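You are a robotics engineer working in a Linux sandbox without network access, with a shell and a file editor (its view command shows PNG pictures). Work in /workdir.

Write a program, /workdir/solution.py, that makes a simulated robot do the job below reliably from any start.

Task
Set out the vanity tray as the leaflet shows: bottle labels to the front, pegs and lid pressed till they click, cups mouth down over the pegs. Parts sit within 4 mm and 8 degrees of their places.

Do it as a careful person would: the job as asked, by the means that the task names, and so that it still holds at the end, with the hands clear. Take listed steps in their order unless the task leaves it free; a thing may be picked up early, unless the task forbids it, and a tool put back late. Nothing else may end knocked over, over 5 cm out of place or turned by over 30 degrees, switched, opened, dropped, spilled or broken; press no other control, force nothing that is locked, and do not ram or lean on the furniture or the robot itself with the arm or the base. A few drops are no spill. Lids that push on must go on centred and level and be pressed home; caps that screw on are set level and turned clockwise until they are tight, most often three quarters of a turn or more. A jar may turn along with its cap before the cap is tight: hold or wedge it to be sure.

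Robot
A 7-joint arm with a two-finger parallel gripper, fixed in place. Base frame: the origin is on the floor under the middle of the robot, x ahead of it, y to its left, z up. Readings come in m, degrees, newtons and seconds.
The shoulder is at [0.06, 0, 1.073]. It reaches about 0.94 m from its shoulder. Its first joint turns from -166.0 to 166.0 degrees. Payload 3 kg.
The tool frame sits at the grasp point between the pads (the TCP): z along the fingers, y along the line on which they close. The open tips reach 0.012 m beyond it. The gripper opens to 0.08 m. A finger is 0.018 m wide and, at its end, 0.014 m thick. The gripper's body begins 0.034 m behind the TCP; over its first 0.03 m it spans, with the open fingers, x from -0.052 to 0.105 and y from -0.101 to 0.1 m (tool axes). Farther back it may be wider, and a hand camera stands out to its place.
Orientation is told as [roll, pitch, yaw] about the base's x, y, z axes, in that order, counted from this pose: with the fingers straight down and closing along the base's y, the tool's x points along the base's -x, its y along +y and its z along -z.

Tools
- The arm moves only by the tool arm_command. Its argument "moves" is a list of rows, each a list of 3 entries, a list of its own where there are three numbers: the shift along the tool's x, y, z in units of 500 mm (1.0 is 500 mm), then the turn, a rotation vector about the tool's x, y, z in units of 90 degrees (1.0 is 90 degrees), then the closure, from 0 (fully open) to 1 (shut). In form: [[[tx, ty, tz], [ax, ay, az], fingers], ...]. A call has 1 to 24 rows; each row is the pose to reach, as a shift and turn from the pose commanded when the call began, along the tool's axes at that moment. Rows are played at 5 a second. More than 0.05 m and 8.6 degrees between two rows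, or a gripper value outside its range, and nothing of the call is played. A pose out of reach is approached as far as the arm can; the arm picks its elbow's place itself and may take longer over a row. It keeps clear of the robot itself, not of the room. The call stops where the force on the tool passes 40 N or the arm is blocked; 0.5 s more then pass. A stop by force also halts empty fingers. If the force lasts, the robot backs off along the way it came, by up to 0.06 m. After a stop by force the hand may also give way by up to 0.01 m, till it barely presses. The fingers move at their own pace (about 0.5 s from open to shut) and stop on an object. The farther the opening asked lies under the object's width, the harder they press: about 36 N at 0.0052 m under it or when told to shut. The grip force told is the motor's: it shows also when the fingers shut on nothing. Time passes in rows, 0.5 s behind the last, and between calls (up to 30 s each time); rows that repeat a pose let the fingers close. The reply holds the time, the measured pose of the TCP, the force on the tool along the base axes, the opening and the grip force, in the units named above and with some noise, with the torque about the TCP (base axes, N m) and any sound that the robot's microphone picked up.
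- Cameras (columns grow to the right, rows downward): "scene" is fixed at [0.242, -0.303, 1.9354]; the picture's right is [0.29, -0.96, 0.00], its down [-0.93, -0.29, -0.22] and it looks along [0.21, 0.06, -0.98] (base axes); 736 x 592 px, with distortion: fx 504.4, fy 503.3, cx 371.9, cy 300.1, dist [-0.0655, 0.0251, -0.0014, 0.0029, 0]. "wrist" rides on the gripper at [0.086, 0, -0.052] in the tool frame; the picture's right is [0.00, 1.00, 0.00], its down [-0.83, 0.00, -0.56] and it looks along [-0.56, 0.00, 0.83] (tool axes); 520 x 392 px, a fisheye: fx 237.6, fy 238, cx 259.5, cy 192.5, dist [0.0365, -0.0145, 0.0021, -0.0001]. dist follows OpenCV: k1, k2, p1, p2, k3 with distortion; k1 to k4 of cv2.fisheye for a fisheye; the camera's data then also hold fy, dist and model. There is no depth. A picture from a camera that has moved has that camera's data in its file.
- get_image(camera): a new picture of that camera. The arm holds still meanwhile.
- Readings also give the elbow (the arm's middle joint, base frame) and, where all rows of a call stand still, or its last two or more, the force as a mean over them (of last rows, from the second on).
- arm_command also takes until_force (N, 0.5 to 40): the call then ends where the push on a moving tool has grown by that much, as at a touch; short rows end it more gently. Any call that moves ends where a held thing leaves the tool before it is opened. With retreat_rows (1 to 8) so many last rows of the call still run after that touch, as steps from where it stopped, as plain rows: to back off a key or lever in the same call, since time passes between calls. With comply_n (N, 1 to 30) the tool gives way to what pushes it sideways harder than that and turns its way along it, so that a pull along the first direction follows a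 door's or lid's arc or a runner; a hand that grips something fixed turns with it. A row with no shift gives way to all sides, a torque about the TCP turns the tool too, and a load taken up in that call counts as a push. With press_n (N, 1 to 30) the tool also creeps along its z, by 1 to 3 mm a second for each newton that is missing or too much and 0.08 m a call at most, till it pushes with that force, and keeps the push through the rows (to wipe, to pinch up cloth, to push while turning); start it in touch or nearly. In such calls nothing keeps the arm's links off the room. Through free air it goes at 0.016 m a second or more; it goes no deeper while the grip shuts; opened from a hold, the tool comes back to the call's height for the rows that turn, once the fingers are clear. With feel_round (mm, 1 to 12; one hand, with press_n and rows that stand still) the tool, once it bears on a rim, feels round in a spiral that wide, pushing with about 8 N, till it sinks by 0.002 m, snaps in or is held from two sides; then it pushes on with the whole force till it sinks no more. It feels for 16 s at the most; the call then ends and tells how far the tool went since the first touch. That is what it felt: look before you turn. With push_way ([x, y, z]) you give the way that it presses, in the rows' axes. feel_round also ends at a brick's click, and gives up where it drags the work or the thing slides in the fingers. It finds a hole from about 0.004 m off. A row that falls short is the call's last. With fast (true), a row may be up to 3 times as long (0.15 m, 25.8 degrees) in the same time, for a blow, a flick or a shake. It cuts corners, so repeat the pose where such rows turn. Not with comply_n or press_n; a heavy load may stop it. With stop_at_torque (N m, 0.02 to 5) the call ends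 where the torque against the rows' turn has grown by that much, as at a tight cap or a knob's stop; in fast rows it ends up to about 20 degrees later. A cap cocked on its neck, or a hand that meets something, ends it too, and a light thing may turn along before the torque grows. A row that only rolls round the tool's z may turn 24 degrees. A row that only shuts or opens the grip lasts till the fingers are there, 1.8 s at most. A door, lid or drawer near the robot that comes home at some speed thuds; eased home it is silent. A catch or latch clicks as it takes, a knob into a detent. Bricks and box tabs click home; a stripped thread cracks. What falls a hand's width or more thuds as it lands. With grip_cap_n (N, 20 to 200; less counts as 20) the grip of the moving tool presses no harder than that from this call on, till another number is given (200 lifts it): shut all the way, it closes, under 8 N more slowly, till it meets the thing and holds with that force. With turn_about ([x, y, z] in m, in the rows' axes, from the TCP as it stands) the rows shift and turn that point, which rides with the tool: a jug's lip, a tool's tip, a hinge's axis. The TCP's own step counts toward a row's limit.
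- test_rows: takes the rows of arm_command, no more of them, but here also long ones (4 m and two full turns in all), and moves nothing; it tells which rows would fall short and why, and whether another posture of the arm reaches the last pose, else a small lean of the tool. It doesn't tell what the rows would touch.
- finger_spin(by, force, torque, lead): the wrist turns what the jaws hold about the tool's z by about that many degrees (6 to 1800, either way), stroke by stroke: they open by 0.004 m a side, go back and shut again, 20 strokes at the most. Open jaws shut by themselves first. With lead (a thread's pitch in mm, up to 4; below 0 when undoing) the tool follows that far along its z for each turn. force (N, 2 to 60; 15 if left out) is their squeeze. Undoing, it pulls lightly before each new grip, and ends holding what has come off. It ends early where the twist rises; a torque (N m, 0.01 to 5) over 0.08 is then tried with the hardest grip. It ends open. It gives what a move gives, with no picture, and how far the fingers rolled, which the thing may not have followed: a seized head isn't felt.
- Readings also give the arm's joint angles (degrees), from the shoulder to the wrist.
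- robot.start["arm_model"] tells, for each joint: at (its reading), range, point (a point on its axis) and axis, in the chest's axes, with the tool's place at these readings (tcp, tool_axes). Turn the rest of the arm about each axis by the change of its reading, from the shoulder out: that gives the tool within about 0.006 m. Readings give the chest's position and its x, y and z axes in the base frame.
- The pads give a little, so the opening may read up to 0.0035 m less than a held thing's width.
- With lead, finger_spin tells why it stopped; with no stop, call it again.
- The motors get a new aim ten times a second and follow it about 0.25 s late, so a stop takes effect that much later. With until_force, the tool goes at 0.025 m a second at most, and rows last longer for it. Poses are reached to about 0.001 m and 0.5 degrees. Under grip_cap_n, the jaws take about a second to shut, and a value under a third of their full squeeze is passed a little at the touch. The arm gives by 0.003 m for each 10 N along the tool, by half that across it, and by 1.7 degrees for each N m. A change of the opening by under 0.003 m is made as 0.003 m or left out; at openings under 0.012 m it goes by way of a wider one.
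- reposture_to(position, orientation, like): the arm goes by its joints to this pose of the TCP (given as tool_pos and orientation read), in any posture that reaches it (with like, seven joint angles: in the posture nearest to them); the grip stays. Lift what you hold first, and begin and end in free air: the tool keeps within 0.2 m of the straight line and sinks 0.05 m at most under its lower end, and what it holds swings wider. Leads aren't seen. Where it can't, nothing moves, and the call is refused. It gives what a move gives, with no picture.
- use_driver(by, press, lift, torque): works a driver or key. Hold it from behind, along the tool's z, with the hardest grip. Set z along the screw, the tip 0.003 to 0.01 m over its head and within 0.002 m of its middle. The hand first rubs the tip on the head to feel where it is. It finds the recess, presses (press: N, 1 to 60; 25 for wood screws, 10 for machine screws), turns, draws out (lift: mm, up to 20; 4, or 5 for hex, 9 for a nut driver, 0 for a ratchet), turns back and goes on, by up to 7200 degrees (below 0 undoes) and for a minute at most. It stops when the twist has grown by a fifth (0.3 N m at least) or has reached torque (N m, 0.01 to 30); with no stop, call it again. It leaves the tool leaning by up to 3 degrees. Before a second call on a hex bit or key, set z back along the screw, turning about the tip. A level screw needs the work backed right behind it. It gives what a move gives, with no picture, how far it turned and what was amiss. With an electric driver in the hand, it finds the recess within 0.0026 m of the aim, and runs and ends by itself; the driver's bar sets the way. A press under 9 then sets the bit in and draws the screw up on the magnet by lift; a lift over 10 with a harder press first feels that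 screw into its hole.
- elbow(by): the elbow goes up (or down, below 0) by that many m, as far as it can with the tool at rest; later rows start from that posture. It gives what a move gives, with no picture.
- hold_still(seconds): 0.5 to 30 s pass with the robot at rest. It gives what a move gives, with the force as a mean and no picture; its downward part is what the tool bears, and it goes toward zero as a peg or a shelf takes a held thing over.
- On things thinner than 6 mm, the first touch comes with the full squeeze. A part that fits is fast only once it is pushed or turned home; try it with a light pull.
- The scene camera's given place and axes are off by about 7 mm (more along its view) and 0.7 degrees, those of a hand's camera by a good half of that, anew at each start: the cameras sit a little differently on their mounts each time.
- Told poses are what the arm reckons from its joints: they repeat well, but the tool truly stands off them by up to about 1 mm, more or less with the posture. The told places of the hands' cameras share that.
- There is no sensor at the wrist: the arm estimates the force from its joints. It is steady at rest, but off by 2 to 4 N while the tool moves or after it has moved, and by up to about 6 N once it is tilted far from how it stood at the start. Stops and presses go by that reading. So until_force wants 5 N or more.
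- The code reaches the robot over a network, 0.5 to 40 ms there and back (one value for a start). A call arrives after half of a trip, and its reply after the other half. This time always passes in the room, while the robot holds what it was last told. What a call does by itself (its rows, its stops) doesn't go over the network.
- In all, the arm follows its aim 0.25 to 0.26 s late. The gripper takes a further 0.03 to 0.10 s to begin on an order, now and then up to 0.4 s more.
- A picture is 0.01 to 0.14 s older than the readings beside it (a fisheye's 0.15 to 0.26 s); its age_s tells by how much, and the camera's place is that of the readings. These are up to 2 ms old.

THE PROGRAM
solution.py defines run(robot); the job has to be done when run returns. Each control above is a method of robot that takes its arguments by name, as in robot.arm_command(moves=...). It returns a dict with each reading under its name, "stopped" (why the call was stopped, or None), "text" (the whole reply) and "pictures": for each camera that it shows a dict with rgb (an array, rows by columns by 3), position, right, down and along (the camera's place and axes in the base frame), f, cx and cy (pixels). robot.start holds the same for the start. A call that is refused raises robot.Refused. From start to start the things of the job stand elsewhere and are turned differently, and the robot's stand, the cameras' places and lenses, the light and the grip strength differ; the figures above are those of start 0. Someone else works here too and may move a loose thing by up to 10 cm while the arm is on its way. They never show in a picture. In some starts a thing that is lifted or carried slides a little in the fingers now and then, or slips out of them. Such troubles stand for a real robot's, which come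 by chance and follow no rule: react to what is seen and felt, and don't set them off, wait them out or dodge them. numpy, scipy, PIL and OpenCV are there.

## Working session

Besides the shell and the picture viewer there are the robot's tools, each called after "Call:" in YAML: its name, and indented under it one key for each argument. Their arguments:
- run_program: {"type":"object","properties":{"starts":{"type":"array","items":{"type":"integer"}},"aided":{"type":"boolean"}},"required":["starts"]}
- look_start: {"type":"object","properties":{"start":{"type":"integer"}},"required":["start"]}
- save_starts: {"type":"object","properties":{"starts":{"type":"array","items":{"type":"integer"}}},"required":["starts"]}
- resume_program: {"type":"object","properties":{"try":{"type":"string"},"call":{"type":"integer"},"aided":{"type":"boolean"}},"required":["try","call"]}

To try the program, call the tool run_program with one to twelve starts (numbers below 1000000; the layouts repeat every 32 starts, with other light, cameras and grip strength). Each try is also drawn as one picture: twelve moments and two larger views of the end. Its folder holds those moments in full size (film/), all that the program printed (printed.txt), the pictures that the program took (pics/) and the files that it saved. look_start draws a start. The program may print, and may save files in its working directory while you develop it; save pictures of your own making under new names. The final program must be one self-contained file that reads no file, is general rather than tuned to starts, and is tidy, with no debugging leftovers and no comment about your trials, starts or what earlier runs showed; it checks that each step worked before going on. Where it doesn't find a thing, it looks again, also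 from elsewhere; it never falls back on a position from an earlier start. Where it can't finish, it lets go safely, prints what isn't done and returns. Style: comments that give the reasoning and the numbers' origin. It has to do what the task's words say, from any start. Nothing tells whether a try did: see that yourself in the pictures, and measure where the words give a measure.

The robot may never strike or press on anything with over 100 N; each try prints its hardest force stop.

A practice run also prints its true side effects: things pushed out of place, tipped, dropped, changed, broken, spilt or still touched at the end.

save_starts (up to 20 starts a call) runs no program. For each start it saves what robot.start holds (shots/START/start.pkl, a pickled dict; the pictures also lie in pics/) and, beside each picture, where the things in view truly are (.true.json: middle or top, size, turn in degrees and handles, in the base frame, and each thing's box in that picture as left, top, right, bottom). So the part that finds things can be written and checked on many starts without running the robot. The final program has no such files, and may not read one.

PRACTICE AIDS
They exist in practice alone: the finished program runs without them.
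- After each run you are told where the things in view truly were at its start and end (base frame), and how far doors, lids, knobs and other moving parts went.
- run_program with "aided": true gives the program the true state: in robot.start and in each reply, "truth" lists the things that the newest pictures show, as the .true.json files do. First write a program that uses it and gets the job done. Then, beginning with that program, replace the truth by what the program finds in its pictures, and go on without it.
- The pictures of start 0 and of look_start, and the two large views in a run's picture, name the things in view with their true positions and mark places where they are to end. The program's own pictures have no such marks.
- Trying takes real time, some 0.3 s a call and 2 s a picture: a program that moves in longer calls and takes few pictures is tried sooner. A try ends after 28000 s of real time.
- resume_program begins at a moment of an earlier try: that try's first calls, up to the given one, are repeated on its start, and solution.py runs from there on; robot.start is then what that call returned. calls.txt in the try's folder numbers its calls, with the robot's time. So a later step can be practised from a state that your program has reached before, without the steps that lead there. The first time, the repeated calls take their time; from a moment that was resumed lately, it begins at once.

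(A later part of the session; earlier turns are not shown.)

```bash
cd /workdir; cat src/f_plan.py
```

```text
# ----------------------------------------------------------------------------------------------
# Keeping clear of things
# ----------------------------------------------------------------------------------------------

HAND_SKIN = hand_shape(spare=3).skin(9 * MM)
FINGER_SKIN = finger_shape(2 * MM).skin(4 * MM)


def gripper_skin(opening):
    spread = np.sign(FINGER_SKIN) * [0, opening / 2 - MM, 0]
    return np.vstack([HAND_SKIN, FINGER_SKIN + spread])


class Terrain:
    """The height of whatever stands on the counter. The hand only ever goes up and down between
    things, so a pose is free, with the whole way down to it, if the hand stays over this surface."""

    CELL = 2 * MM
    ORIGIN = np.array([-0.4, -1.2])
    MARGINS = (2, 4, 8, 14, 24)     # mm to the side

    def __init__(self, things, floor):
        self.height = np.full((900, 1200), floor, np.float32)
        for shape, T in things:
            corners = transform(T, shape.corners())
            (i0, j0), (i1, j1) = self.cells(corners.min(0) - 2 * MM), self.cells(corners.max(0) + 4 * MM)
            i, j = np.mgrid[i0:i1, j0:j1]
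            top = corners[:, 2].max() + 0.01
            sky = np.stack([i * self.CELL + self.ORIGIN[0], j * self.CELL + self.ORIGIN[1],
                            np.full(i.shape, top)], -1).reshape(-1, 3)
            drop = shape.entry(transform(inverse(T), sky), transform(inverse(T), sky - UP), 0.5 * MM)
            self.height[i0:i1, j0:j1] = np.maximum(self.height[i0:i1, j0:j1], top - drop.reshape(i.shape))
        self.widened = {}

    def cells(self, points):
        index = np.rint((points[..., :2] - self.ORIGIN) / self.CELL).astype(int)
        return index[..., 0].clip(0, 899), index[..., 1].clip(0, 1199)

    def surface(self, margin):
        """The heights, with everything wider by margin (mm) on all sides."""
        if margin not in self.widened:
            disc = cv2.getStructuringElement(cv2.MORPH_ELLIPSE, (abs(margin) + 1,) * 2)
            self.widened[margin] = (cv2.dilate if margin > 0 else cv2.erode)(self.height, disc)
        return self.widened[margin]

    def headroom(self, points, margin):
        """For each set of points: how far it is above everything within margin (mm) of it."""
        return (points[..., 2] - self.surface(margin)[self.cells(points)]).min(-1)

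    def bears(self, kind, T):
        """Whether a thing can rest at T: it sinks into nothing, and is propped on all sides of its middle."""
        skin = transform(T, kind.shape.skin(7 * MM))
        feet = skin[self.headroom(skin[:, None], 6) < 6 * MM] - kind.middle(T)
        return self.headroom(skin, -6) > -3 * MM and (feet @ circle(1, 0, sides=8).T > -4 * MM).any(0).all()

    def settled(self, kind, T):
        """How a part that lies about at T comes to rest: tipped along its length till its middle is lowest."""
        middle, across, skin = kind.middle(T), unit(np.cross(UP, T[:3, 2])), kind.shape.skin(4 * MM)
        tipped = np.array([pose(middle, rotation(tip * DEG * across)) @ pose(-middle) @ T for tip in range(-30, 31)])
        drops = self.headroom(carried(tipped, skin), -2)
        return shifted(tipped[drops.argmax()], -drops.max() * UP)

    def margin(self, points):
        """For each set of points: the widest of the margins (mm) that it keeps, or 0."""
        kept, free = np.zeros(len(points)), np.arange(len(points))
        for margin in self.MARGINS:
            free = free[self.headroom(points[free], margin) > 0.5 * MM]
            kept[free] = margin
        return kept


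def carried(tools, points):
    """Points of the tool frame, for each of many tool poses."""
    return points @ tools[:, :3, :3].transpose(0, 2, 1) + tools[:, None, :3, 3]


def drawn_back(tool):
    """Where the hand goes as it lets go. If it lies nearly level, it can't rise before it has backed off."""
    return tool @ pose(-0.025 * UP) if tool[2, 2] > -np.cos(58 * DEG) else tool


def over(thing, tool, opening):
    """The tool raised till all of the hand is well over the thing's top."""
    top = transform(thing.pose, thing.kind.shape.corners())[:, 2].max()
    lowest = transform(tool, gripper_skin(opening))[:, 2].min()
    return shifted(tool, max(top + 0.018 - lowest, 0.02) * UP)


def plan_route(chain, terrain, start, joints, goal, skin, lowest=0.0):
    """Tool poses from start to goal that keep the skin points over everything, or None.

    The tool swings round the shoulder, so that the first joint does most of the work. Where that
    is out of reach, it is first drawn in to where the arm is most nimble, and turned there. Where it
    can't rise over its neighbours at either end, it slips out between them."""
    end_joints, reached = chain.solve(goal[None])
    if not reached[0]:
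        return None
    a, b = (np.array([*chain.polar(T[:3, 3]), T[2, 3], *tool_angles(T)]) for T in (start, goal))
    # Of the two ways round, take the one that the last joint's range allows.
    turn = (b[0] - a[0]) - (end_joints[0, 6] - joints[6])
    b[3] = a[3] + turn + wrap(b[3] - a[3] - turn)
    radii = sorted((0.62, 0.5, 0.7), key=lambda radius: abs(radius - a[1]) + abs(radius - b[1]))
    for slip, radius in product((False, True), [None] + radii):
        stations = [a, b]
        if radius:
            stations[1:1] = [np.array([s[0], radius, *s[2:]]) for s in (a, b)]
        course = [a]
        for p, q in zip(stations, stations[1:]):
            length = np.hypot((q[0] - p[0]) * max(p[1], q[1]), q[1] - p[1])
            rows = int(max(length / 0.043, np.linalg.norm(q[3:] - p[3:]) / (7.8 * DEG))) + 1
            course += list(np.linspace(p, q, 3 * rows + 1)[1:])     # three checks to a row
        tools = np.array([pose([chain.shoulder[0] + r * np.cos(bearing),
                                chain.shoulder[1] + r * np.sin(bearing), z], tool_axes(*angles))
                          for bearing, r, z, *angles in course])
        points = carried(tools, skin)
        short = 0.025 - terrain.headroom(points, 24)
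        if slip:
            away = np.minimum(*(np.linalg.norm((points - end)[..., :2], axis=2).max(1) for end in points[[0, -1]]))
            for margin in (14, 8, 4, 2):
                short[away < 6 * margin * MM] = 0.018 - terrain.headroom(points[away < 6 * margin * MM], margin)
        for _ in range(3):
            need = np.maximum(tools[:, 2, 3] + short, max(min(a[2], b[2]), lowest))
            need[[0, -1]] = np.maximum(need[[0, -1]], [a[2], b[2]])
            need = cv2.dilate(need[None], np.ones((1, 7)))[0]
            # Up once and down once, and no higher than it takes.
            tools[:, 2, 3] = np.minimum(np.maximum.accumulate(need),
                                        np.maximum.accumulate(need[::-1])[::-1])
            way, reached = chain.solve(tools, spare=np.arange(len(tools)) > 2)
            room, margin = (0.01, 14) if slip else (0.025, 24)
            short = np.maximum(room - terrain.headroom(chain.wrist_points(way), margin), 0)
            if short.max() < MM:
                break
        reached[:3] |= tools[0, 2, 3] < a[2] + 5 * MM       # where it is, it can be
        if reached.all() and short.max() < MM and np.abs(np.diff(way[3:, 6])).max(initial=0) < 1:
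            # The arm lags behind its rows; it waits a row at either corner, so as not to cut it.
            return [tools[0], *tools[::3], tools[-1], goal]
    return None


# ----------------------------------------------------------------------------------------------
# Choosing grips
# ----------------------------------------------------------------------------------------------

@dataclass(eq=False)
class Grip:
    tool: np.ndarray    # in the part's frame
    hold: Hold
    cost: float

    @property
    def opening(self):
        return (self.hold.width + 2 * self.hold.spare) * MM


@cache
def grips_of(kind, wider=0):
    grips = []
    for hold in kind.holds:
        hold = replace(hold, spare=min(hold.spare + wider, (FULL_OPENING / MM - hold.width) / 2))
        for tilt in np.radians(hold.tilts):
            # The tips end 12 mm beyond the TCP and are 18 mm wide.
            z = hold.tips + 12 * np.cos(tilt) + 9 * abs(np.sin(tilt))
            for off in {0, -hold.slack, hold.slack}:
                grips += [Grip(upright(hold.x * MM, 0, z * MM, yaw * DEG) @ pose((off * MM, 0, 0), tool_axes(0, tilt)),
                               hold, hold.cost + abs(tilt / (18 * DEG)) ** 1.5 + 2 * bool(off))
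                          for yaw in hold.yaws]
    return grips


def pinches_lying(kind, T):
    """Where a part that lies at T can be pinched: the way that the fingers close, the point between
    them, and its width (mm) there."""
    if kind is CADDY:   # so bulky that only its corners fit in the hand
        half = np.ptp(kind.shape.corners(), axis=0) / 2
        return [(T[:3, axis], kind.middle(T) + T[:3, :3] @ (np.insert(corner, axis, 0) * (half - 18 * MM)),
                 2 * half[axis] / MM)
                for axis in (1, 2) if abs(T[2, axis]) < 0.7 for corner in product((-1, 1), repeat=2)]
    across = unit(np.cross(UP, T[:3, 2])) if kind.shape.cones else min(T[:3, :2].T, key=lambda axis: abs(axis[2]))
    pinches = []
    for waist in np.outer(kind.waists, UP) * MM:
        outside = waist + 0.1 * across @ T[:3, :3]
        pinches.append((across, transform(T, waist), 200 * (1 - kind.shape.entry(outside, waist[None], 0)[0])))
    if kind is PEG:     # short enough to be taken by its ends, as it must be if it has rolled against a wall
        pinches += [(T[:3, 2], kind.middle(T) + off * MM * across, kind.length / MM) for off in (-6, 0, 6)]
    return pinches


def grips_lying(kind, T, terrain, pinches=None, skew=0.0):
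    """Grips for a part that lies at T. One across it, with the hand tilted far towards its top, can
    stand it up, which tilts the hand as far the other way. One that is skew to it turns it as it closes."""
    itself, grips = Terrain([(kind.shape, T)], 0), []
    for closing, middle, width in pinches or pinches_lying(kind, T):
        closing = rotation(skew * UP) @ closing
        up = unit(UP - closing[2] * closing)
        axes = np.stack([np.cross(closing, up), closing, up], 1)
        span = (width + 18 * abs(np.sin(skew))) / np.cos(skew)      # between the pads' corners
        spare = min((span - width) / 2 + np.clip(width / 4, 4.5, 7), (FULL_OPENING / MM - width) / 2)
        # What stands well is first stood on the counter, and then seated with a proper grip.
        hold = Hold(width, 0, spare=spare, final=kind.wobble > 0)
        for yaw, tilt in product((0, np.pi), np.radians(range(-64, 65, 16 if skew else 4))):
            grip = Grip(pose(middle, axes @ tool_axes(yaw, tilt)), hold, 0)
            # The hand stays off everything, but the tips' lowest corner must get under the part's middle.
            skin = transform(grip.tool, gripper_skin(grip.opening))
            rise = max(1.2 * MM - min(terrain.headroom(skin, 2), itself.headroom(skin, 2)), 0)
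            bite = (12 * np.cos(tilt) + 9 * abs(np.sin(tilt))) * MM - rise
            if bite > (-2.5 if kind is SIGN else 3) * MM:
                grips.append(Grip(inverse(T) @ shifted(grip.tool, rise * UP), hold, (rise / (6 * MM)) ** 2 + abs(tilt)))
    return grips


RUN_UP = 4 * MM     # between the fingers and a part that they are about to push


def pushes(kind, T, goal, terrain):
    """Poses of the shut fingers, as grips, from which they can push a part that lies at T to the goal."""
    start, end = kind.middle(T), kind.middle(goal)
    body, way, grips = transform(T, kind.shape.skin(7 * MM)), unit(end - start), []
    body = body[np.abs((body - start) @ np.cross(UP, way)) < 0.02]      # what of it is before the fingers
    track, itself = np.linspace(0, end - start, 12)[:, None], Terrain([(kind.shape, T)], 0)
    for yaw, tilt in product(np.arctan2(way[1], way[0]) + np.arange(8) * 45 * DEG, np.radians(range(-48, 49, 16))):
        tool = pose(start, tool_axes(yaw, tilt))
        skin = transform(tool, gripper_skin(0))
        tips = skin[skin[:, 2] < skin[:, 2].min() + 0.012]
        back = ((body @ way).min() - (tips @ way).max() - RUN_UP) * way
        rise = max(1.2 * MM - min(*terrain.headroom(skin + back + track, 4), itself.headroom(skin + back, 2)), 0)
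        overlap = body[:, 2].max() - (tips[:, 2].min() + rise)
        if overlap > 3.5 * MM:
            grips.append(Grip(inverse(T) @ shifted(tool, back + rise * UP), Hold(0, 0, spare=0), 8 * MM / overlap))
    return grips


def grips_at(kind, T, terrain):
    # The hand comes straight down, so to get its tips 2 cm down a part that leans, it opens wider.
    return grips_lying(kind, T, terrain) if lying(T) else grips_of(kind, int(20 * np.tan(lean_of(T))))


@dataclass
class Move:
    """One carry, into the part's seat or else aside; or a shove, which does not lift the part."""
    cost: float
    thing: Thing = None
    grip: Grip = None
    place: Place = None
    shove: bool = False


NO_MOVE = Move(np.inf)


class Planner:
    """Weighs the ways in which one part can be taken and set down. A cost of 1 is about as bad as
    a hand tilted by 18 degrees or passing within 8 mm of something."""

    CROWDING = {24: 0, 14: 0.3, 8: 1, 4: 2.5, 2: 6, 0: np.inf}  # the cost of each margin (mm)

    def __init__(self, arm, world, thing, ignore=()):
        self.arm, self.chain, self.world, self.thing = arm, arm.chain, world, thing
        self.terrain = world.terrain(thing, *ignore)
        self.grips = self.untried(grips_at(thing.kind, thing.pose, self.terrain))
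        self.seats = [seat.pose for seat in world.seats(thing)]

    def untried(self, grips):
        return [grip for grip in grips
                if not any(np.allclose(grip.tool, failed.tool, atol=2 * MM) for failed in self.thing.failed)]

    def costs(self, grips, poses):
        """How awkward each grip is with the part at each pose; inf where it can't be done."""
        costs = np.full((len(grips), len(poses)), np.inf)
        tools = (np.array(poses) @ np.reshape([grip.tool for grip in grips], (-1, 1, 4, 4))).reshape(-1, 4, 4)
        openings = np.repeat([grip.opening for grip in grips], len(poses))
        for opening in set(openings):
            # Round parts bring the hand to the same pose in many ways.
            index = np.flatnonzero(openings == opening)
            _, first, same = np.unique(tools[index].round(4) + 0.0, axis=0,
                                       return_index=True, return_inverse=True)
            batches = np.array_split(tools[index[first]], len(first) // 200 + 1)
            costs.flat[index] = np.concatenate([self.tool_costs(b, opening) for b in batches])[same.ravel()]
        return costs

    def tool_costs(self, tools, opening):
        margins = self.terrain.margin(carried(tools, gripper_skin(opening)))
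        tilts = np.degrees(np.arccos(-tools[:, 2, 2].clip(-1, 1)))      # of the hand as it is, lying parts too
        costs = np.where(tilts < 76, (tilts / 55) ** 6, np.inf) + [self.CROWDING[margin] for margin in margins]
        free = np.flatnonzero(np.isfinite(costs))
        if len(free):
            joints, reached = self.chain.solve(tools[free])
            reached &= self.chain.solve(pose(0.05 * UP) @ tools[free])[1]       # to lift it
            wrist = self.chain.wrist_points(joints)
            costs[free[~reached | (self.terrain.headroom(wrist, 8) < 4 * MM)]] = np.inf
            # Corrections need room in the joints: mind a nearly stretched or tightly folded elbow.
            elbow = joints[:, 3] / DEG
            costs[free] += (np.maximum(0, 52 - elbow) / 9) ** 2 + np.maximum(0, elbow - 150) / 4
        return costs

    def snags(self, grips, T, leaving=False):
        """For each grip: inf if with the part at T the hand would meet the part itself, or else 0."""
        itself = Terrain([(self.thing.kind.shape, T)], 0)
        tools = [drawn_back(T @ grip.tool) if leaving else T @ grip.tool for grip in grips]
        margin = 0 if lying(T) else 2       # grips for a lying part are made with a margin already
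        return np.array([0 if itself.headroom(transform(tool, gripper_skin(grip.opening)), margin) > 0 else np.inf
                         for tool, grip in zip(tools, grips)])

    def own_costs(self, grips, T):
        return self.snags(grips, T) + [grip.cost for grip in grips]

    def leaving(self, grips, goals):
        """How awkward each grip is with the part at each of these goals, which differ only in place and turn."""
        return self.costs(grips, goals) + self.snags(grips, goals[0], leaving=True)[:, None]

    def seating_with(self, grips):
        costs = np.full((len(grips), len(self.seats)), np.inf)
        final = np.flatnonzero([grip.hold.final for grip in grips])
        costs[final] = self.leaving([grips[i] for i in final], self.seats)
        return costs

    @cached_property
    def taking(self):
        return self.costs(self.grips, [self.thing.pose])[:, 0] + self.own_costs(self.grips, self.thing.pose)

    @cached_property
    def seating(self):
        return self.seating_with(self.grips)

    def load(self, grip):
        """The skin of the hand with the part in it."""
        part = transform(inverse(grip.tool), self.thing.kind.shape.skin(7 * MM))
        return np.vstack([gripper_skin(grip.opening), part])

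    def cheapest(self, costs, grips, goals):
        """Of a table of costs by grip and goal, the least one for which there are ways, too."""
        arm, chain, costs, terrain = self.arm, self.chain, costs.copy(), self.world.terrain()
        for _ in range(20):
            if not np.isfinite(costs).any():
                break
            i, j = np.unravel_index(costs.argmin(), costs.shape)
            grip = grips[i]
            start, goal = self.thing.pose @ grip.tool, goals[j] @ grip.tool
            if not plan_route(chain, terrain, arm.tool, arm.joints, over(self.thing, start, grip.opening),
                              gripper_skin(grip.opening)):
                costs[i] = np.inf
            elif not plan_route(chain, self.terrain, start, chain.solve(start[None])[0][0], goal, self.load(grip)):
                costs[i, j] = np.inf
            else:
                return costs[i, j], grip, j
        return np.inf, None, 0

    def direct(self):
        cost, grip, j = self.cheapest(self.taking[:, None] + self.seating, self.grips, self.seats)
        return Move(cost, self.thing, grip, self.world.seats(self.thing)[j])

    def spots(self, places, rest):
        return [upright(*place, self.world.counter, yaw) @ rest for place in places for yaw in np.arange(12) * 30 * DEG]

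    def aside(self, places, rest=np.eye(4)):
        """To one of these places, resting so, and turned so that the next carry is easy."""
        kind = self.thing.kind
        if not len(places):
            return NO_MOVE
        spots = self.spots(places, rest)
        again = grips_at(kind, spots[0], Terrain([], self.world.counter))
        onward = self.seating_with(again).min(1)
        if lying(rest):
            stood = self.leaving(again, self.spots(places, np.eye(4))).min(1)
            onward = np.minimum(onward, stood + kind.wobble + 4)
        own = self.own_costs(again, spots[0])
        onward += own
        second = onward.argsort()[:16]
        # If no turn makes the next carry easy, any will do for a part that is to stand, or is hard to get at now.
        gains = not lying(rest) or self.taking.min(initial=np.inf) > own.min() + 4
        later = (self.costs([again[i] for i in second], spots) + onward[second, None]).min(
            0, initial=20 if gains else np.inf)
        best = later.argsort()[:48]
        spots, later = [spots[j] for j in best], later[best]
        # Standing a part up leaves so few of the grips that all must be tried.
        first = np.flatnonzero(np.isfinite(self.taking)) if lying(self.thing.pose) else self.taking.argsort()[:8]
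        grips = [self.grips[i] for i in first]
        cost, grip, j = self.cheapest(self.taking[first, None] + self.leaving(grips, spots) + later, grips, spots)
        return Move(cost + (0 if lying(rest) else kind.wobble), self.thing, grip, Place(spots[j]))

    def free_places(self, shun=(), rest=np.eye(4)):
        """Roomy places within easy reach, where the counter is sure to be: amid the things as found."""
        size = np.linalg.norm(transform(rest, self.thing.kind.shape.corners())[:, :2], axis=1).max()
        places = np.mgrid[-0.2:1:0.015, -1:1:0.015].reshape(2, -1).T
        places = places[self.world.extent.find_simplex(places) >= 0]
        low, tall = (cv2.distanceTransform((self.terrain.height < self.world.counter + height).astype(np.uint8),
                                           cv2.DIST_L2, 3)[self.terrain.cells(places)] * Terrain.CELL
                     for height in (2 * MM, 40 * MM))
        merit = np.minimum(tall, 0.12) - 0.5 * np.maximum(np.abs(self.chain.polar(places)[1] - 0.57) - 0.1, 0)
        for point in shun:
            merit -= np.maximum(0.22 - np.linalg.norm(places - point[:2], axis=1), 0)
        merit[low < size + 12 * MM] = -np.inf
        chosen = []
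        while len(chosen) < (12 if lying(rest) else 4) and np.isfinite(merit.max()):
            chosen.append(places[merit.argmax()])
            merit[np.linalg.norm(places - chosen[-1], axis=1) < 0.09] = -np.inf
        return chosen

    def rescue(self):
        """For a part that has fallen over: straight to its seat, or stood up, or else laid where there is room."""
        kind, T = self.thing.kind, self.thing.pose
        # To find its hole, a peg must be held at a well known angle, as it is if taken off the bare counter.
        propped = kind is PEG and kind.middle(T)[2] > self.world.counter + 10 * MM
        move = NO_MOVE if propped else min(self.direct(), self.aside(self.free_places()), key=lambda move: move.cost)
        # The caddy gets from its side to its foot by way of its end. The lid lies farther over than
        # the hand can turn, but it rights itself if it is let go at 64 degrees.
        for tip, spin in kind.lies + ((64, 0),) * (kind is LID):
            rests = [kind.resting(tip, spin + turn) for turn in (range(0, 360, 2) if kind.shape.cones else (0, 180))]
            rests.sort(key=lambda rest: -rest[2, :3] @ T[2, :3])        # the side that is up stays up
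            for rest in rests[:2 if kind is CADDY else 1]:
                if np.isinf(move.cost):
                    move = self.aside(self.free_places(rest=rest), rest)
        return self.direct() if propped and not move.grip else move

    def shoves(self):
        """The ways to push a fallen part, along it or across it, and to turn it between the fingers:
        (its new pose, grips, cost)."""
        kind, T, terrain = self.thing.kind, self.thing.pose, self.terrain
        ways = circle(1, 0, sides=4) @ rotation(np.arctan2(T[1, 2], T[0, 2]) * UP).T
        for way, distance in product(ways, np.array([7, 13, 19, 26, 50, 75, 100, 130, 160]) * MM):
            goal = shifted(T, distance * way)
            if distance < 0.03 or self.world.extent.find_simplex(kind.middle(goal)[:2]) >= 0:
                yield goal, pushes(kind, T, goal, terrain), distance / 0.02
        for pinch, skew in product(pinches_lying(kind, T), np.radians([20, -20, 35, -35, 50, -50])):
            if abs(transform(inverse(T), pinch[1])[2] / kind.length - 0.5) < 0.3:   # an end would slip away
                yield swung(T, pinch[1], skew), grips_lying(kind, T, terrain, [pinch], skew), 3 * abs(skew)

    def shove(self):
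        """For a fallen part that no grip gets at: a shove to where one does."""
        kind, T, terrain, moves = self.thing.kind, self.thing.pose, self.terrain, [NO_MOVE]
        for goal, grips, effort in self.shoves():
            way = np.array([between(T, goal, share) for share in np.linspace(0, 1, 12)])
            swept = carried(way, kind.shape.skin(7 * MM))
            grips = self.untried(grips)
            if grips and terrain.headroom(swept, -6).min() > -3 * MM and terrain.bears(kind, goal):
                later = self.costs(grips_lying(kind, goal, terrain), [goal]).min(initial=np.inf)
                end = T if grips[0].opening else goal       # the hand stays put while it turns the part
                costs = self.costs(grips, [T, end]).sum(1) + self.own_costs(grips, T) + later + effort
                cost, grip, _ = self.cheapest(costs[:, None], grips, [end])
                moves.append(Move(cost, self.thing, grip, Place(goal), shove=True))
        return min(moves, key=lambda move: move.cost)

    def ease(self):
        return self.taking.min(initial=np.inf) + (0 if lying(self.thing.pose) else self.seating.min())


def clearing(planner, movable):
    """A carry that gets one of these parts out of the way, if that helps."""
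    arm, world, thing = planner.arm, planner.world, planner.thing
    ends = [thing.pose[:3, 3], planner.seats[0][:3, 3]]
    limit = Planner(arm, world, thing, movable).ease() + 3
    if planner.ease() <= limit:
        return NO_MOVE
    # Imagine them all gone, then put back those that do no harm, the farthest first.
    movable = sorted(movable, key=lambda other: -np.linalg.norm(other.pose[:3, 3] - ends, axis=1).min())
    for other in movable:
        rest = [each for each in movable if each is not other]
        if Planner(arm, world, thing, rest).ease() <= limit:
            movable = rest
    for other in reversed(movable):
        mover = Planner(arm, world, other)
        move = mover.aside(mover.free_places(shun=ends))
        if np.isfinite(move.cost):
            return move
    return NO_MOVE


def next_move(arm, world, thing):
    """The next carry on the way to having this part seated: straight there if that is easy enough,
    else to a place where it can be taken anew, or else of another part that is in the way."""
    planner = Planner(arm, world, thing)
    move = planner.rescue() if lying(thing.pose) else planner.direct()
    if move.cost < (np.inf if lying(thing.pose) else 8):
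        return move
    if np.isfinite(planner.ease()) and not lying(thing.pose):
        aside = planner.aside(planner.free_places())
        move = aside if aside.cost + 4 < move.cost else move
    if move.cost < 14:
        return move
    parts = [other for other in world.standing(thing) if other.seat and np.isfinite(other.kind.wobble)]
    cleared = clearing(planner, [other for other in parts if not other.seated])
    if cleared.grip or move.grip:
        return cleared if cleared.grip else move
    if lying(thing.pose) and np.isinf(planner.ease()):
        move = planner.shove()
    # As the last resort, a part that is set in already comes out again for a while.
    return move if move.grip else clearing(planner, [other for other in parts
                                                     if not other.clicked and not world.contents(other)])
```

```bash
cd /workdir; sed -n 283,388p src/g_job.py; grep -n "def caught" -A32 src/*.py; cat /tmp/s7.py; cat /tmp/s9.py
```

```text
        note(f"  latest {latest:.2f}")
        if latest < FOUND and not thing.host and thing not in self.cleared:
            self.astray.append(thing)
            return False
        if thing.kind is SIGN and thing.host:   # edge on it shows little; its slot tells more
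            T, rating = world.refine(thing.host, thing.host.pose, views)
            note(f"  holder {rating:.2f}", 1000 * (T[:3, 3] - thing.host.pose[:3, 3]))
            if rating > FOUND:
                world.put(thing.host, T)
        T, rating = world.pinpoint(thing, views)
        note(f"  hover {rating:.2f}", 1000 * (T[:3, 3] - planned[:3, 3]), round(wrap(yaw_of(T) - yaw_of(planned)) / DEG, 1))
        doubles, others = thing.kind.doubles(T), world.obstacles(thing)
        counts = [sum(view.confirms(thing.kind.shape, each, others) for view in views) for each in doubles]
        if len(doubles) > 1: note(f"  alike {counts[0]:.0f} {max(counts):.0f} {np.median(counts):.0f}", np.argmax(counts))
        if max(counts) > counts[0] + 8:
            T, rating = world.refine(thing, doubles[np.argmax(counts)], views)
        if rating >= FOUND:
            world.put(thing, T)
        elif thing not in self.cleared or rating < GONE:
            self.astray.append(thing)
            return False
        world.read_label(thing, views)
        distance, angle = gap(planned, thing.pose)
        return distance < 4 * MM and angle < 9 * DEG

    def descend(self, tool, feel=0.0):
        """Brings the empty hand straight down to this pose, or by up to feel farther, till it touches."""
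        self.move([shifted(tool, (self.arm.tool[2, 3] - tool[2, 3]) * UP)])
        if self.lower(shifted(tool, -feel * UP), marks=[feel] * bool(feel), force=8) > 3 * MM + feel:
            raise Trouble("the hand met something on its way down")

    def take(self, move):
        thing, arm, grip, kind = move.thing, self.arm, move.grip, move.thing.kind
        tool = thing.pose @ grip.tool
        self.astray.append(thing)   # until it is in the fingers
        # For the edges of the thin sign, the tips must be right down on what it lies on.
        self.descend(tool, feel=3 * MM * (kind is SIGN and lying(thing.pose)))
        if kind.dent:
            # The fingers overshoot on a soft wall and come back; the wall takes a second to follow.
            for _ in range(2):
                arm.set_opening((grip.hold.width - kind.dent) * MM)
                arm.rest(1)
        else:
            arm.set_opening(0, grip_cap_n=kind.squeeze)
            # The pads give, and so the opening reads up to 3.5 mm under the width.
            if not max(grip.hold.width - 5, 1) < arm.width / MM < grip.hold.width + 3:
                raise Trouble(f"the fingers did not close on the {thing.name}")
        self.astray.remove(thing)
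        origin = Place(inverse(thing.host.pose) @ thing.pose, thing.host, 0.03) if thing.host else Place(thing.pose)
        # The pads have centred and squared it. Along them it is off by what the hand was off.
        miss = inverse(arm.tool) @ tool
        held = stepped([miss[0, 3], 0, miss[2, 3], 0, miss[0, 2], 0]) @ inverse(grip.tool)
        self.load = load = Load(thing, grip, held, arm.width, origin, arm.tool)
        self.world.carried = thing
        thing.host, thing.seated, thing.clicked = None, False, False
        before = load.pose  # dev
        views, others = [arm.look()], self.world.obstacles()
        # A wide search would take one face of the thin sign for the other.
        support, held = load.fit(views, others, (2, 2, 2) if load.edge_on else (4, 3, 2, 2))
        rival, other = load.fit_slid(views, others, alongs=(-2.5, 2.5), slack=1)
        load.pose = other if rival > support + 0.15 and not load.edge_on else held
        note(f"  closed w{arm.width * 1000:.1f} f{arm.state['gripper_force']} s{support:.2f} r{rival:.2f}", 1000 * (load.pose - before)[:3, 3])

    def shove(self, move):
        """Pushes or turns a fallen part out of a tight corner, slowly, so that it does not roll on."""
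        thing, arm, grip = move.thing, self.arm, move.grip
        start = thing.pose @ grip.tool
        shift = (move.place.pose @ grip.tool - start)[:3, 3]
        thing.failed += (grip,)     # it is not shoved the same way twice
        self.astray.append(thing)
        self.descend(start)
        self.world.put(thing, move.place.pose)
        if grip.opening:
            for opening in [*np.linspace(grip.opening, (grip.hold.width + 2) * MM, 5)[1:], grip.opening]:
                arm.set_opening(opening, grip_cap_n=20)
                note("  turned", arm.width)
        else:
            arm.follow([shifted(start, shift + RUN_UP * unit(shift))], stride=4 * MM, until_force=10)
            note("  shoved", arm.state["stopped"], 1000 * (arm.tool - move.place.pose @ move.grip.tool)[:3, 3])
        self.move([over(thing, arm.aimed, grip.opening)], stride=0.012)

    # Setting down ----------------------------------------------------------------------------

    def aim(self, place):
        """The tool's pose that has the part at the place."""
        return place.pose @ inverse(self.load.pose)

    def clear_of(self, tool, room):
        """The tool raised till the part that it holds is so far over all that is under it."""
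        headroom = self.world.terrain().headroom(transform(tool, self.load.skin()), 2)
        return shifted(tool, (room - headroom) * UP)

    def feel_foot(self, place):
        """Finds by touch how far the part has slid, by setting it on the rim beside its place."""
        arm, load = self.arm, self.load
        on_rim = shifted(self.aim(place), place.depth * UP)
        # Off to the side of a pad, the push can't turn it between the pads.
        sides = np.sign([-load.pose[1, 3]]) if load.grip.hold.x else (1, -1)
        tools = np.array([shifted(on_rim, side * off * MM * unit(on_rim[:3, 1] * [1, 1, 0]))
                          for off in (7, 4) for side in sides])
        margins = self.world.terrain().margin(carried(tools, gripper_skin(arm.width)))
        beside = tools[np.minimum(margins, 4).argmax()]
        self.move([shifted(beside, (arm.tool[2, 3] - beside[2, 3]) * UP)])
        sunk = self.lower(shifted(beside, -0.012 * UP), marks=np.arange(0, 0.04, 0.006)) - 0.012
        note("  felt", round(1000 * sunk, 1), _n())
        self.move([arm.raised(0.008)])
src/d_find.py:261:def caught(kind, place):
src/d_find.py-262-    """The poses in which a part can come to rest at its place without being properly in."""
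src/d_find.py-263-    if kind is SIGN and place.host:
src/d_find.py-264-        # It can stick with one corner in its slot, which is 62 mm long, and its edge on the slot's end.
src/d_find.py-265-        cocked, (forward, *_, back) = [], swayed(kind, place)
src/d_find.py-266-        for side, slope in product((-1, 1), np.radians(range(12, 44, 6))):
src/d_find.py-267-            inside = min(place.depth / np.sin(slope), 62 * MM * np.cos(slope))
src/d_find.py-268-            cocked.append(pose((side * 31 * MM, 0, place.depth), rotation((0, -side * slope, 0)))
src/d_find.py-269-                          @ pose((side * (30 * MM - inside), 0, 0)))
src/d_find.py-270-        return [T @ turn for T in (forward, back) for turn in cocked]
src/d_find.py-271-    half = kind.shape.corners()[:, :2].max(0)
src/d_find.py-272-    if half.min() < 15 * MM or not 0 < place.depth < 12 * MM:
src/d_find.py-273-        return []           # a slim part would fall either in or over
src/d_find.py-274-    poses = []
src/d_find.py-275-    for way in np.array([(1, 0, 0), (-1, 0, 0), (0, 1, 0), (0, -1, 0)]):    # the side that is up on the rim
src/d_find.py-276-        reach = half @ np.abs(way[:2])
src/d_find.py-277-        tipped = pose(-reach * way, rotation(np.cross(way, UP) * np.arcsin(place.depth / (2 * reach))))
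src/d_find.py-278-        poses.append(place.pose @ tipped @ pose((reach + 2.5 * MM) * way))
src/d_find.py-279-    return poses
src/d_find.py-280-
src/d_find.py-281-
src/d_find.py-282-def least(misfit):
src/d_find.py-283-    """The index of the best turn. Where several fit alike, as on a side not yet seen, the middle one."""
src/d_find.py-284-    return (gaussian_filter1d(misfit, 1, mode="wrap") + 0.02 * gaussian_filter1d(misfit, 20, mode="wrap")).argmin()
src/d_find.py-285-
src/d_find.py-286-
src/d_find.py-287-@dataclass
src/d_find.py-288-class Sighting:
src/d_find.py-289-    pose: np.ndarray = None
src/d_find.py-290-    rating: float = 0
src/d_find.py-291-    host: Thing = None      # what the thing seems to stand in
src/d_find.py-292-
src/d_find.py-293-
exec(open('/workdir/dev/replay.py').read())
np.set_printoptions(precision=1,suppress=True,linewidth=200)
def seat_all(W,names=None):
    for t in W.things.values():
        if t.seat and (names is None or t.name in names):
            t.pose=W.seats(t)[0].pose; t.host=W.things[t.seat[0]]; t.seated=True; t.clicked=True
W,view,calls=load_final('runs/044_start25')
seat_all(W,['right peg','right cup','jar','lid','caddy','yellow carton','pink carton','orange kit','comb','teal kit'])
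th=W.things['teal kit']
vs=[view(c,0.04) for c in (655,659,663)]
for v in vs:
    T,r=W.refine(W.tray,W.tray.pose,[v],1.5*MM); v.camera=W.tray.pose@inverse(T)@v.camera
for k in (1,2,3):
    T,r=W.remeasure(th,vs[:k],1.5*MM); print(k,round(r,2),(T[:3,3]-th.pose[:3,3])*1000,lean_of(T)/DEG)
print([t.name for t in W.things.values()])
for s in range(22,32):
    W,view,calls=load_final('runs/044_start%d'%s); seat_all(W)
    vs=[view(c,0.03) for c in calls[-2:]]
    for v in vs:
        T,r=W.refine(W.tray,W.tray.pose,[v],1.5*MM); v.camera=W.tray.pose@inverse(T)@v.camera
    out=[]
    for t in W.things.values():
        if t.seat and t.kind is not PEG: out.append('%s %.2f'%(t.name[:8],W.remeasure(t,vs,1.5*MM)[1]))
    th=W.things['sign']; place=W.seats(th)[0]
    print(s,*out)
    sl=9.6*DEG; ck=[pose((side*31*MM,0,place.depth),rotation((0,-side*sl,0)))@pose((side*(30-58)*MM,0,0)) for side in(-1,1)]
    f,*_,b=swayed(SIGN,place)
    print('    sign',W.remeasure(th,vs[1:],1.5*MM)[1].round(2),'caught',W.best(th,caught(SIGN,place),vs[1:],1.5*MM)[1].round(2),'new',W.best(th,[T@c for T in (f,b) for c in ck],vs[1:],1.5*MM)[1].round(2),place.depth)
exec(open('/workdir/dev/replay.py').read())
np.set_printoptions(precision=1,suppress=True,linewidth=200)
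poses,counter,ext=pickle.load(open('/tmp/w25.pkl','rb')); W=World(); W.counter=counter; W.extent=Delaunay(ext)
for k,(p,h) in poses.items(): W.things[k].pose=p; W.things[k].host=h and W.things[h]
class R: start=pickle.load(open('shots/25/start.pkl','rb'))
arm=Arm(R); th=W.things['left peg']; th.host=None
def show(m,t=''):
    if not m.grip: print(t,'none'); return
    a=th.pose@m.grip.tool; b=m.place.pose@m.grip.tool
    print(t,'cost %.1f'%m.cost,'seat' if m.place.host else 'lie' if lying(m.place.pose) else 'stand',PEG.middle(m.place.pose)*1000,m.place.pose[:3,2]*100,'take',np.degrees(tool_angles(a)),'set',np.degrees(tool_angles(b)),'waist %.0f'%(m.grip.tool[2,3]*1000))
for xy,yaw in [((0.611,0.519),-30),((0.627,0.501),150),((0.627,0.501),-30),((0.623,0.503),150)]:
    th.pose=upright(*xy,counter,yaw*DEG)@PEG.resting(90,0); th.failed=()
    print('==',xy,th.pose[:3,2])
    for k in range(3):
        t0=time.time(); p=Planner(arm,W,th); d=p.direct(); show(d,' direct'); a=p.aside(p.free_places()); show(a,' stand'); m=p.rescue(); show(m,' rescue'); print('  n direct',np.isfinite(p.taking[:,None]+p.seating).any(1).sum(),'%.1fs'%(time.time()-t0))
        if not m.place.host: break
        th.failed+=(m.grip,)
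```

```bash
cd /workdir; sed -n 225,541p src/d_find.py
```

```text
    # Blank wall shows up to 0.012 of ink. Print fades into that between 0.6 and 0.3 pixels to the
    # millimetre, so in such a picture it tells little if there is none to be seen.
    legible, misfit = np.clip(view.focal[0] * MM * facing.max() / distance / 0.3 - 1, 0, 1), 0
    for level, half_width in bottle.lines:
        line = grey_closing(ink[:, np.abs(LABEL_LEVELS - level) < 2.6].max(1), 5, mode="wrap")
        seen, wanted = np.clip((line - 0.012) / 0.02, 0, 1), label_band(half_width - 2)
        misfit += (seen * (1 - wanted) + legible * wanted * (1 - seen)) @ weight
    return misfit


def label_turn(bottle, sightings, others):
    """The label's turn from close by, in (view, bottle's pose) pairs; None if its print does not show."""
    expected = sum(label_band(half_width)[..., None] * np.exp(-0.5 * ((LABEL_LEVELS - level) / 1.5) ** 2)
                   for level, half_width in bottle.lines)[..., 5:-7].reshape(len(ROUND_ABOUT), -1)
    match = 0
    for view, T in sightings:
        _, ink, facing = unrolled(T, view, others)
        ink = ink[:, 5:-7]      # without the paper's edges
        weight = np.repeat(np.clip(facing / max(facing.max(), 0.3) - 0.4, 0, 0.25), ink.shape[1]) + 1e-9
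        weight /= weight.sum()
        seen, wanted = ink.ravel() - ink.ravel() @ weight, expected - (expected @ weight)[:, None]
        match += wanted @ (weight * seen) / np.sqrt((wanted ** 2 @ weight + 1e-3) * (seen ** 2 @ weight + 1e-6))
    # A label that faces the camera correlates by 0.6 to 0.9, a bare wall by under 0.3.
    return wrap(ROUND_ABOUT[match.argmax()]) if match.max() > 0.5 * len(sightings) else None


def swayed(kind, place):
    """The poses that the sign can have in a slot, from tipped against one side to the other.
    It is so thin that a fit which starts over a degree off takes one of its faces for the other."""
    if kind is not SIGN or not place.host:
        return []
    most = 1.7 * MM / place.depth       # its play, over the slot's depth
    return [place.pose @ stepped([0, tip * place.depth / 2, 0, tip, 0, 0])
            for tip in np.linspace(-most, most, 2 * int(most / DEG) + 1)]


def caught(kind, place):
    """The poses in which a part can come to rest at its place without being properly in."""
    if kind is SIGN and place.host:
        # It can stick with one corner in its slot, which is 62 mm long, and its edge on the slot's end.
        cocked, (forward, *_, back) = [], swayed(kind, place)
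        for side, slope in product((-1, 1), np.radians(range(12, 44, 6))):
            inside = min(place.depth / np.sin(slope), 62 * MM * np.cos(slope))
            cocked.append(pose((side * 31 * MM, 0, place.depth), rotation((0, -side * slope, 0)))
                          @ pose((side * (30 * MM - inside), 0, 0)))
        return [T @ turn for T in (forward, back) for turn in cocked]
    half = kind.shape.corners()[:, :2].max(0)
    if half.min() < 15 * MM or not 0 < place.depth < 12 * MM:
        return []           # a slim part would fall either in or over
    poses = []
    for way in np.array([(1, 0, 0), (-1, 0, 0), (0, 1, 0), (0, -1, 0)]):    # the side that is up on the rim
        reach = half @ np.abs(way[:2])
        tipped = pose(-reach * way, rotation(np.cross(way, UP) * np.arcsin(place.depth / (2 * reach))))
        poses.append(place.pose @ tipped @ pose((reach + 2.5 * MM) * way))
    return poses


def least(misfit):
    """The index of the best turn. Where several fit alike, as on a side not yet seen, the middle one."""
    return (gaussian_filter1d(misfit, 1, mode="wrap") + 0.02 * gaussian_filter1d(misfit, 20, mode="wrap")).argmin()


@dataclass
class Sighting:
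    pose: np.ndarray = None
    rating: float = 0
    host: Thing = None      # what the thing seems to stand in


def likeliest(*sightings):
    return max(sightings, key=lambda sighting: sighting.rating, default=Sighting())


class World:
    """What is known of where things are."""

    def __init__(self):
        self.things = make_things()
        self.tray = self.things["tray"]
        self.counter = COUNTER
        self.extent = None      # the part of the counter on which things were found
        self.carried = None

    def standing(self, *but):
        return [thing for thing in self.things.values()
                if thing.pose is not None and thing is not self.carried and thing not in but]

    def obstacles(self, *but):
        return [(thing.kind.shape, thing.pose) for thing in self.standing(*but)]

    def terrain(self, *but):
        return Terrain(self.obstacles(*but), self.counter)

    def put(self, thing, T):
        """Sets a thing's pose, and with it those of all that stands in it."""
        for other in self.contents(thing):
            self.put(other, T @ inverse(thing.pose) @ other.pose)
        thing.pose = T

    def seats(self, thing):
        host, *place = thing.seat
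        return [Place(upright(*np.array(place) * MM, turn * DEG), self.things[host], thing.depth * MM)
                for turn in thing.turns]

    def ready_for(self, thing):
        """Whether what the part goes into, or over, is in place."""
        needed = self.things[thing.covers or thing.seat[0]]
        return needed is self.tray or needed.seated

    def check_seat(self, thing):
        """Notes whether the part is where it belongs, by somewhat less than the task allows."""
        def sits_in(seat):
            turn = lean_of(thing.pose) if len(thing.turns) > 2 else gap(thing.pose, seat.pose)[1]
            return gap(thing.pose, seat.pose)[0] < room and lean_of(thing.pose) < 6 * DEG and turn < 7 * DEG

        room = 2.6 * MM if thing.kind is SOAP else 3.5 * MM     # only the soap's seat lets it stray too far
        thing.seated = (bool(thing.seat) and self.ready_for(thing) and (thing.clicked or not thing.clicks)
                        and any(map(sits_in, self.seats(thing))))
        if thing.seated:
            thing.host = self.things[thing.seat[0]]

    def contents(self, thing):
        return [other for other in self.things.values() if other.host is thing]

    def forget(self, thing):
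        thing.pose = None
        for each in [thing] + self.contents(thing):
            each.host, each.seated = None, False

    def refine(self, thing, T, views, doubt=3 * MM, free=False):
        """Fits a resting thing that is within about doubt of T: its pose and a rating from 0 to 1.
        If free, its height and lean are as doubtful as its place."""
        kind, others = thing.kind, self.obstacles(thing)
        corners = transform(T, kind.shape.corners())
        middle = (corners.min(0) + corners.max(0)) / 2
        views = sorted((view for view in views if view.project(corners)[1].any()),
                       key=lambda view: np.linalg.norm(view.eye - middle))[:7]
        if not views:
            return T, 0.0
        reach = np.clip(1.5 * doubt * views[0].focal[0] / np.linalg.norm(views[0].eye - middle), 3, 14)
        size = np.linalg.norm(corners[:, :2] - middle[:2], axis=1).max()
        turn = doubt / size if kind.period or lean_of(T) > 10 * DEG else 0
        if kind is SIGN and lean_of(T) < 20 * DEG:
            turn = 0.2 * DEG    # its slot tells its turn better than its own edges do
        # The slim things that come in holders have play there, and may lean.
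        height, lean = 0.5 * MM, 1.5 * DEG if thing.home or lean_of(T) > 2 * DEG else 0
        if free:
            height, lean = doubt, 5 * DEG
        elif abs(lean_of(T) - 90 * DEG) < 0.1 * DEG:    # it lies flat on something level
            height, lean = 0.1 * MM, 0
        glints = kind is PEG and lying(T)   # its highlight runs all along it, and upsets its colour too
        outlines = [view.yellowness for view in views] if glints else views
        T, fit = fit_pose(kind.shape, T, outlines, [doubt, doubt, height, lean, lean, turn],
                          np.rint(np.geomspace(reach, 2, 4 + 3 * free)), others)
        colour = colour_match(thing.colour, kind.colour_points(T), views, others) if thing.colour else 1
        return T, fit.support * colour ** (0.5 if glints else 1) * min(fit.count / 30, 1)

    def realign(self, host, views):
        """Measures anew, from close by, what a part is about to be set into."""
        start, doubt = host.pose, 1.5 * MM
        if host.seated:     # what it holds may hide it, but it has little play in its pocket
            self.realign(host.host, views)
            start, doubt = min((seat.pose for seat in self.seats(host)), key=lambda T: gap(T, host.pose)[1]), 0.7 * MM
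        self.put(host, self.refine(host, start, views, doubt)[0])
        note("  host", host.name, 1000 * (host.pose[:3, 3] - start[:3, 3]))

    def vacant(self, thing, T):
        """Whether no other thing is known to be where this one would be."""
        inner = transform(T, thing.kind.shape.corners().mean(0)[None])
        return not any(shape.hides(transform(inverse(at), inner + MM), transform(inverse(at), inner), 0)[0]
                       for shape, at in self.obstacles(thing, *self.contents(thing)))

    def best(self, thing, guesses, views, doubt=3 * MM, free=False):
        rated = [self.refine(thing, T, views, doubt, free) for T in guesses]
        return max(rated, key=lambda pair: pair[1], default=(None, 0.0))

    def remeasure(self, thing, views, doubt=3 * MM):
        """Fits a thing that should be where it was."""
        sways = [T for place in self.places(thing) if place.host is thing.host for T in swayed(thing.kind, place)]
        return self.best(thing, [thing.pose] + sways, views, 0.5 * MM if sways else doubt)

    def pinpoint(self, thing, views):
        """Fits a thing that may be some millimetres off. One wide search can take an edge for the
        next, so narrow ones start from all round as well."""
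        T, rating = self.remeasure(thing, views)
        if thing.host and thing.kind is not SOAP:       # it has little play there
            return T, rating
        guesses = [thing.pose] + [shifted(thing.pose, way) for way in circle(3 * MM, 0, sides=6)]
        other, rival = self.best(thing, guesses, views, 1.5 * MM)
        return (other, rival) if rival > rating + 0.05 else (T, rating)

    def missing(self, things, view):
        """Those of these things whose places the picture shows well, but not them."""
        gone = []
        for thing in things:
            others = self.obstacles(thing)
            core = thing.kind.colour_points(thing.pose)
            if (len(core) and np.linalg.norm(core.mean(0) - view.eye) < 0.33 and view.clear(core, others).mean() > 0.7
                    and len(view.visible_edges(thing.kind.shape, thing.pose, others)[0]) >= 30):
                rating = self.remeasure(thing, [view])[1]
                if rating < 0.25: note(f"   review {thing.name} {rating:.2f} at {np.linalg.norm(core.mean(0) - view.eye):.2f}", _n())
                if rating < GONE:
                    gone.append(thing)
        return gone

    def home(self, thing):
        holder, x, z = thing.home
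        return Place(pose((x * MM, 0, z * MM)), self.things[holder], 0.03)

    def places(self, thing):
        """What a part can stand in, as far as that has been found: its holder, and its seat."""
        places = ([self.home(thing)] if thing.home else []) + (self.seats(thing)[:1] if thing.seat else [])
        return [place for place in places if place.host.pose is not None]

    def search_for(self, thing, search, groups=4):
        """The likeliest pose on the patch. The odder a pose, the more it has to show."""
        kind, doubt = thing.kind, 1.2 * search.cell

        def sighting(guess, oddness, free=False):
            T, rating = self.refine(thing, guess, search.views, doubt, free)
            return Sighting(T, rating * (1 if search.terrain.bears(kind, T) else 0.7) - oddness)

        best, guesses = Sighting(), []
        for oddness, rests in zip(0.03 * np.arange(groups), ways_to_rest(kind)):
            new = [T for T in search.candidates(thing, 12, rests) if self.vacant(thing, T)][:8]
            found = likeliest(*(sighting(T, oddness) for T in new))
            if new and lying(found.pose):   # its slope hardly shows from above, but what it lies on tells it
                found = likeliest(found, sighting(search.terrain.settled(kind, found.pose), min(oddness, 0.03)))
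            note(f"   search {thing.name} {oddness:.2f} {len(rests)} {found.rating:.2f}")
            best = likeliest(best, found)
            if best.rating > PLAIN and not lying(best.pose):
                return best
            if new:
                guesses += [found.pose] + (new[:6] if lying(found.pose) else leanings(kind, found.pose))
        if groups > 3 and kind.holds:   # it may be propped on a rim, or lean on another part
            found = likeliest(*(sighting(T, 0.1, free=True) for T in guesses))
            note(f"   search free {found.rating:.2f}")
            best = likeliest(best, found)
        return best

    def search_round(self, thing, near, views):
        """Seeks a thing within 14 cm of this pose."""
        kind = thing.kind
        size = np.linalg.norm(kind.shape.corners()[:, :2], axis=1).max()
        cell = np.clip(size / 25, 2.5 * MM, 5 * MM)
        there = Sighting(*self.refine(thing, near, views, 1.2 * cell))
        note(f"   relocate {thing.name} there {there.rating:.2f}")
        if thing.host:
            still = Sighting(*self.remeasure(thing, views), thing.host)
            if still.rating > max(there.rating - 0.1, SURE) and gap(still.pose, thing.pose)[0] < 4 * MM:
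                return still
        patch = (0.28 + max(2 * size, kind.length),) * 2
        others = self.obstacles(thing, *self.contents(thing))
        search = Search(views, upright(*kind.middle(near)[:2], self.counter), patch, cell, others)
        options = [self.search_for(thing, search)]
        if search.terrain.bears(kind, there.pose):
            options.append(Sighting(there.pose, there.rating - 0.03 * lying(near)))
        # It may have fallen back into its holder, or into its seat.
        for place in self.places(thing):
            if gap(place.pose, near)[0] < 0.14:
                T, rating = self.best(thing, [place.pose] + swayed(kind, place) + caught(kind, place), views, 1.5 * MM)
                options.append(Sighting(T, rating + 0.03, place.host))
        return likeliest(*options)

    def whole_counter(self, views, *but):
        return Search(views, self.tray.pose @ pose((0, 0.03, 0)), (1.36, 0.66), 2.5 * MM, self.obstacles(*but))

    def accept(self, thing, sighting, views):
        """Takes a sighting for true, and settles what the thing's form leaves open."""
        T, last, kind = sighting.pose, thing.pose, thing.kind
        if kind is CADDY:
            rolled = cells_first(T, views, self.obstacles(thing))
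            T = T if rolled is T else self.best(thing, kind.doubles(rolled), views, 6 * MM, free=True)[0]
        elif lying(T):
            T = top_first(kind, T, views, self.obstacles(thing))
            if kind is SIGN:
                thing.turns = (0, 180)      # its faces are printed alike
        if last is not None and not lying(last) and not lying(T):
            # Of the turns that look alike, the nearest: what stands in the thing has not changed sides.
            turn = yaw_of(T) - yaw_of(last)
            T = T @ upright(0, 0, 0, (wrap(turn, kind.period * DEG) if kind.period else 0) - turn)
        if last is None or gap(T, last)[0] > 4 * MM:
            thing.seated, thing.clicked, thing.label = False, False, 0
        thing.host = sighting.host
        self.put(thing, T)
        self.read_label(thing, views)

    def read_label(self, thing, views):
        """Adds these pictures to what is known of a bottle's label, and turns its pose to match."""
        if thing.kind is BOTTLE and not thing.seated and not lying(thing.pose):
            misfit = thing.label + sum(label_misfit(thing, view, self.obstacles(thing)) for view in views)
            thing.label = np.roll(misfit, -least(misfit))
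            thing.pose = thing.pose @ upright(0, 0, 0, ROUND_ABOUT[least(misfit)])

    def take_stock(self, views):
        """Finds the things that have no pose yet, standing as they were handed out."""
        def settle(thing, sighting):
            if sighting.rating < 0.3: note("found", thing.name, round(sighting.rating, 2))
            if sighting.rating > FOUND:
                self.accept(thing, sighting, views)

        leaflet = self.things["leaflet"]
        if leaflet.pose is None:    # it stands behind the tray, facing the front
            search = Search(views, self.tray.pose @ pose((0.1, 0.25, 0)), (1.0, 0.4), 5 * MM, self.obstacles())
            settle(leaflet, Sighting(*self.best(leaflet, search.candidates(leaflet, 3, turn=35 * DEG), views, 8 * MM)))
        # White things show faintly on the white counter, so they are sought once the rest is masked.
        for white in (False, True):
            search = self.whole_counter(views)
            for thing in self.things.values():
                if thing.pose is None and thing is not leaflet and (thing.colour == WHITE) == white:
                    home = thing.home and self.home(thing)
                    if home and home.host.pose is not None:
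                        sways = swayed(thing.kind, home)
                        T, rating = self.best(thing, sways or [home.pose], views, 0.5 * MM if sways else 2 * MM)
                        settle(thing, Sighting(T, rating, home.host))
                    if thing.pose is None:
                        settle(thing, self.search_for(thing, search, groups=1))
```

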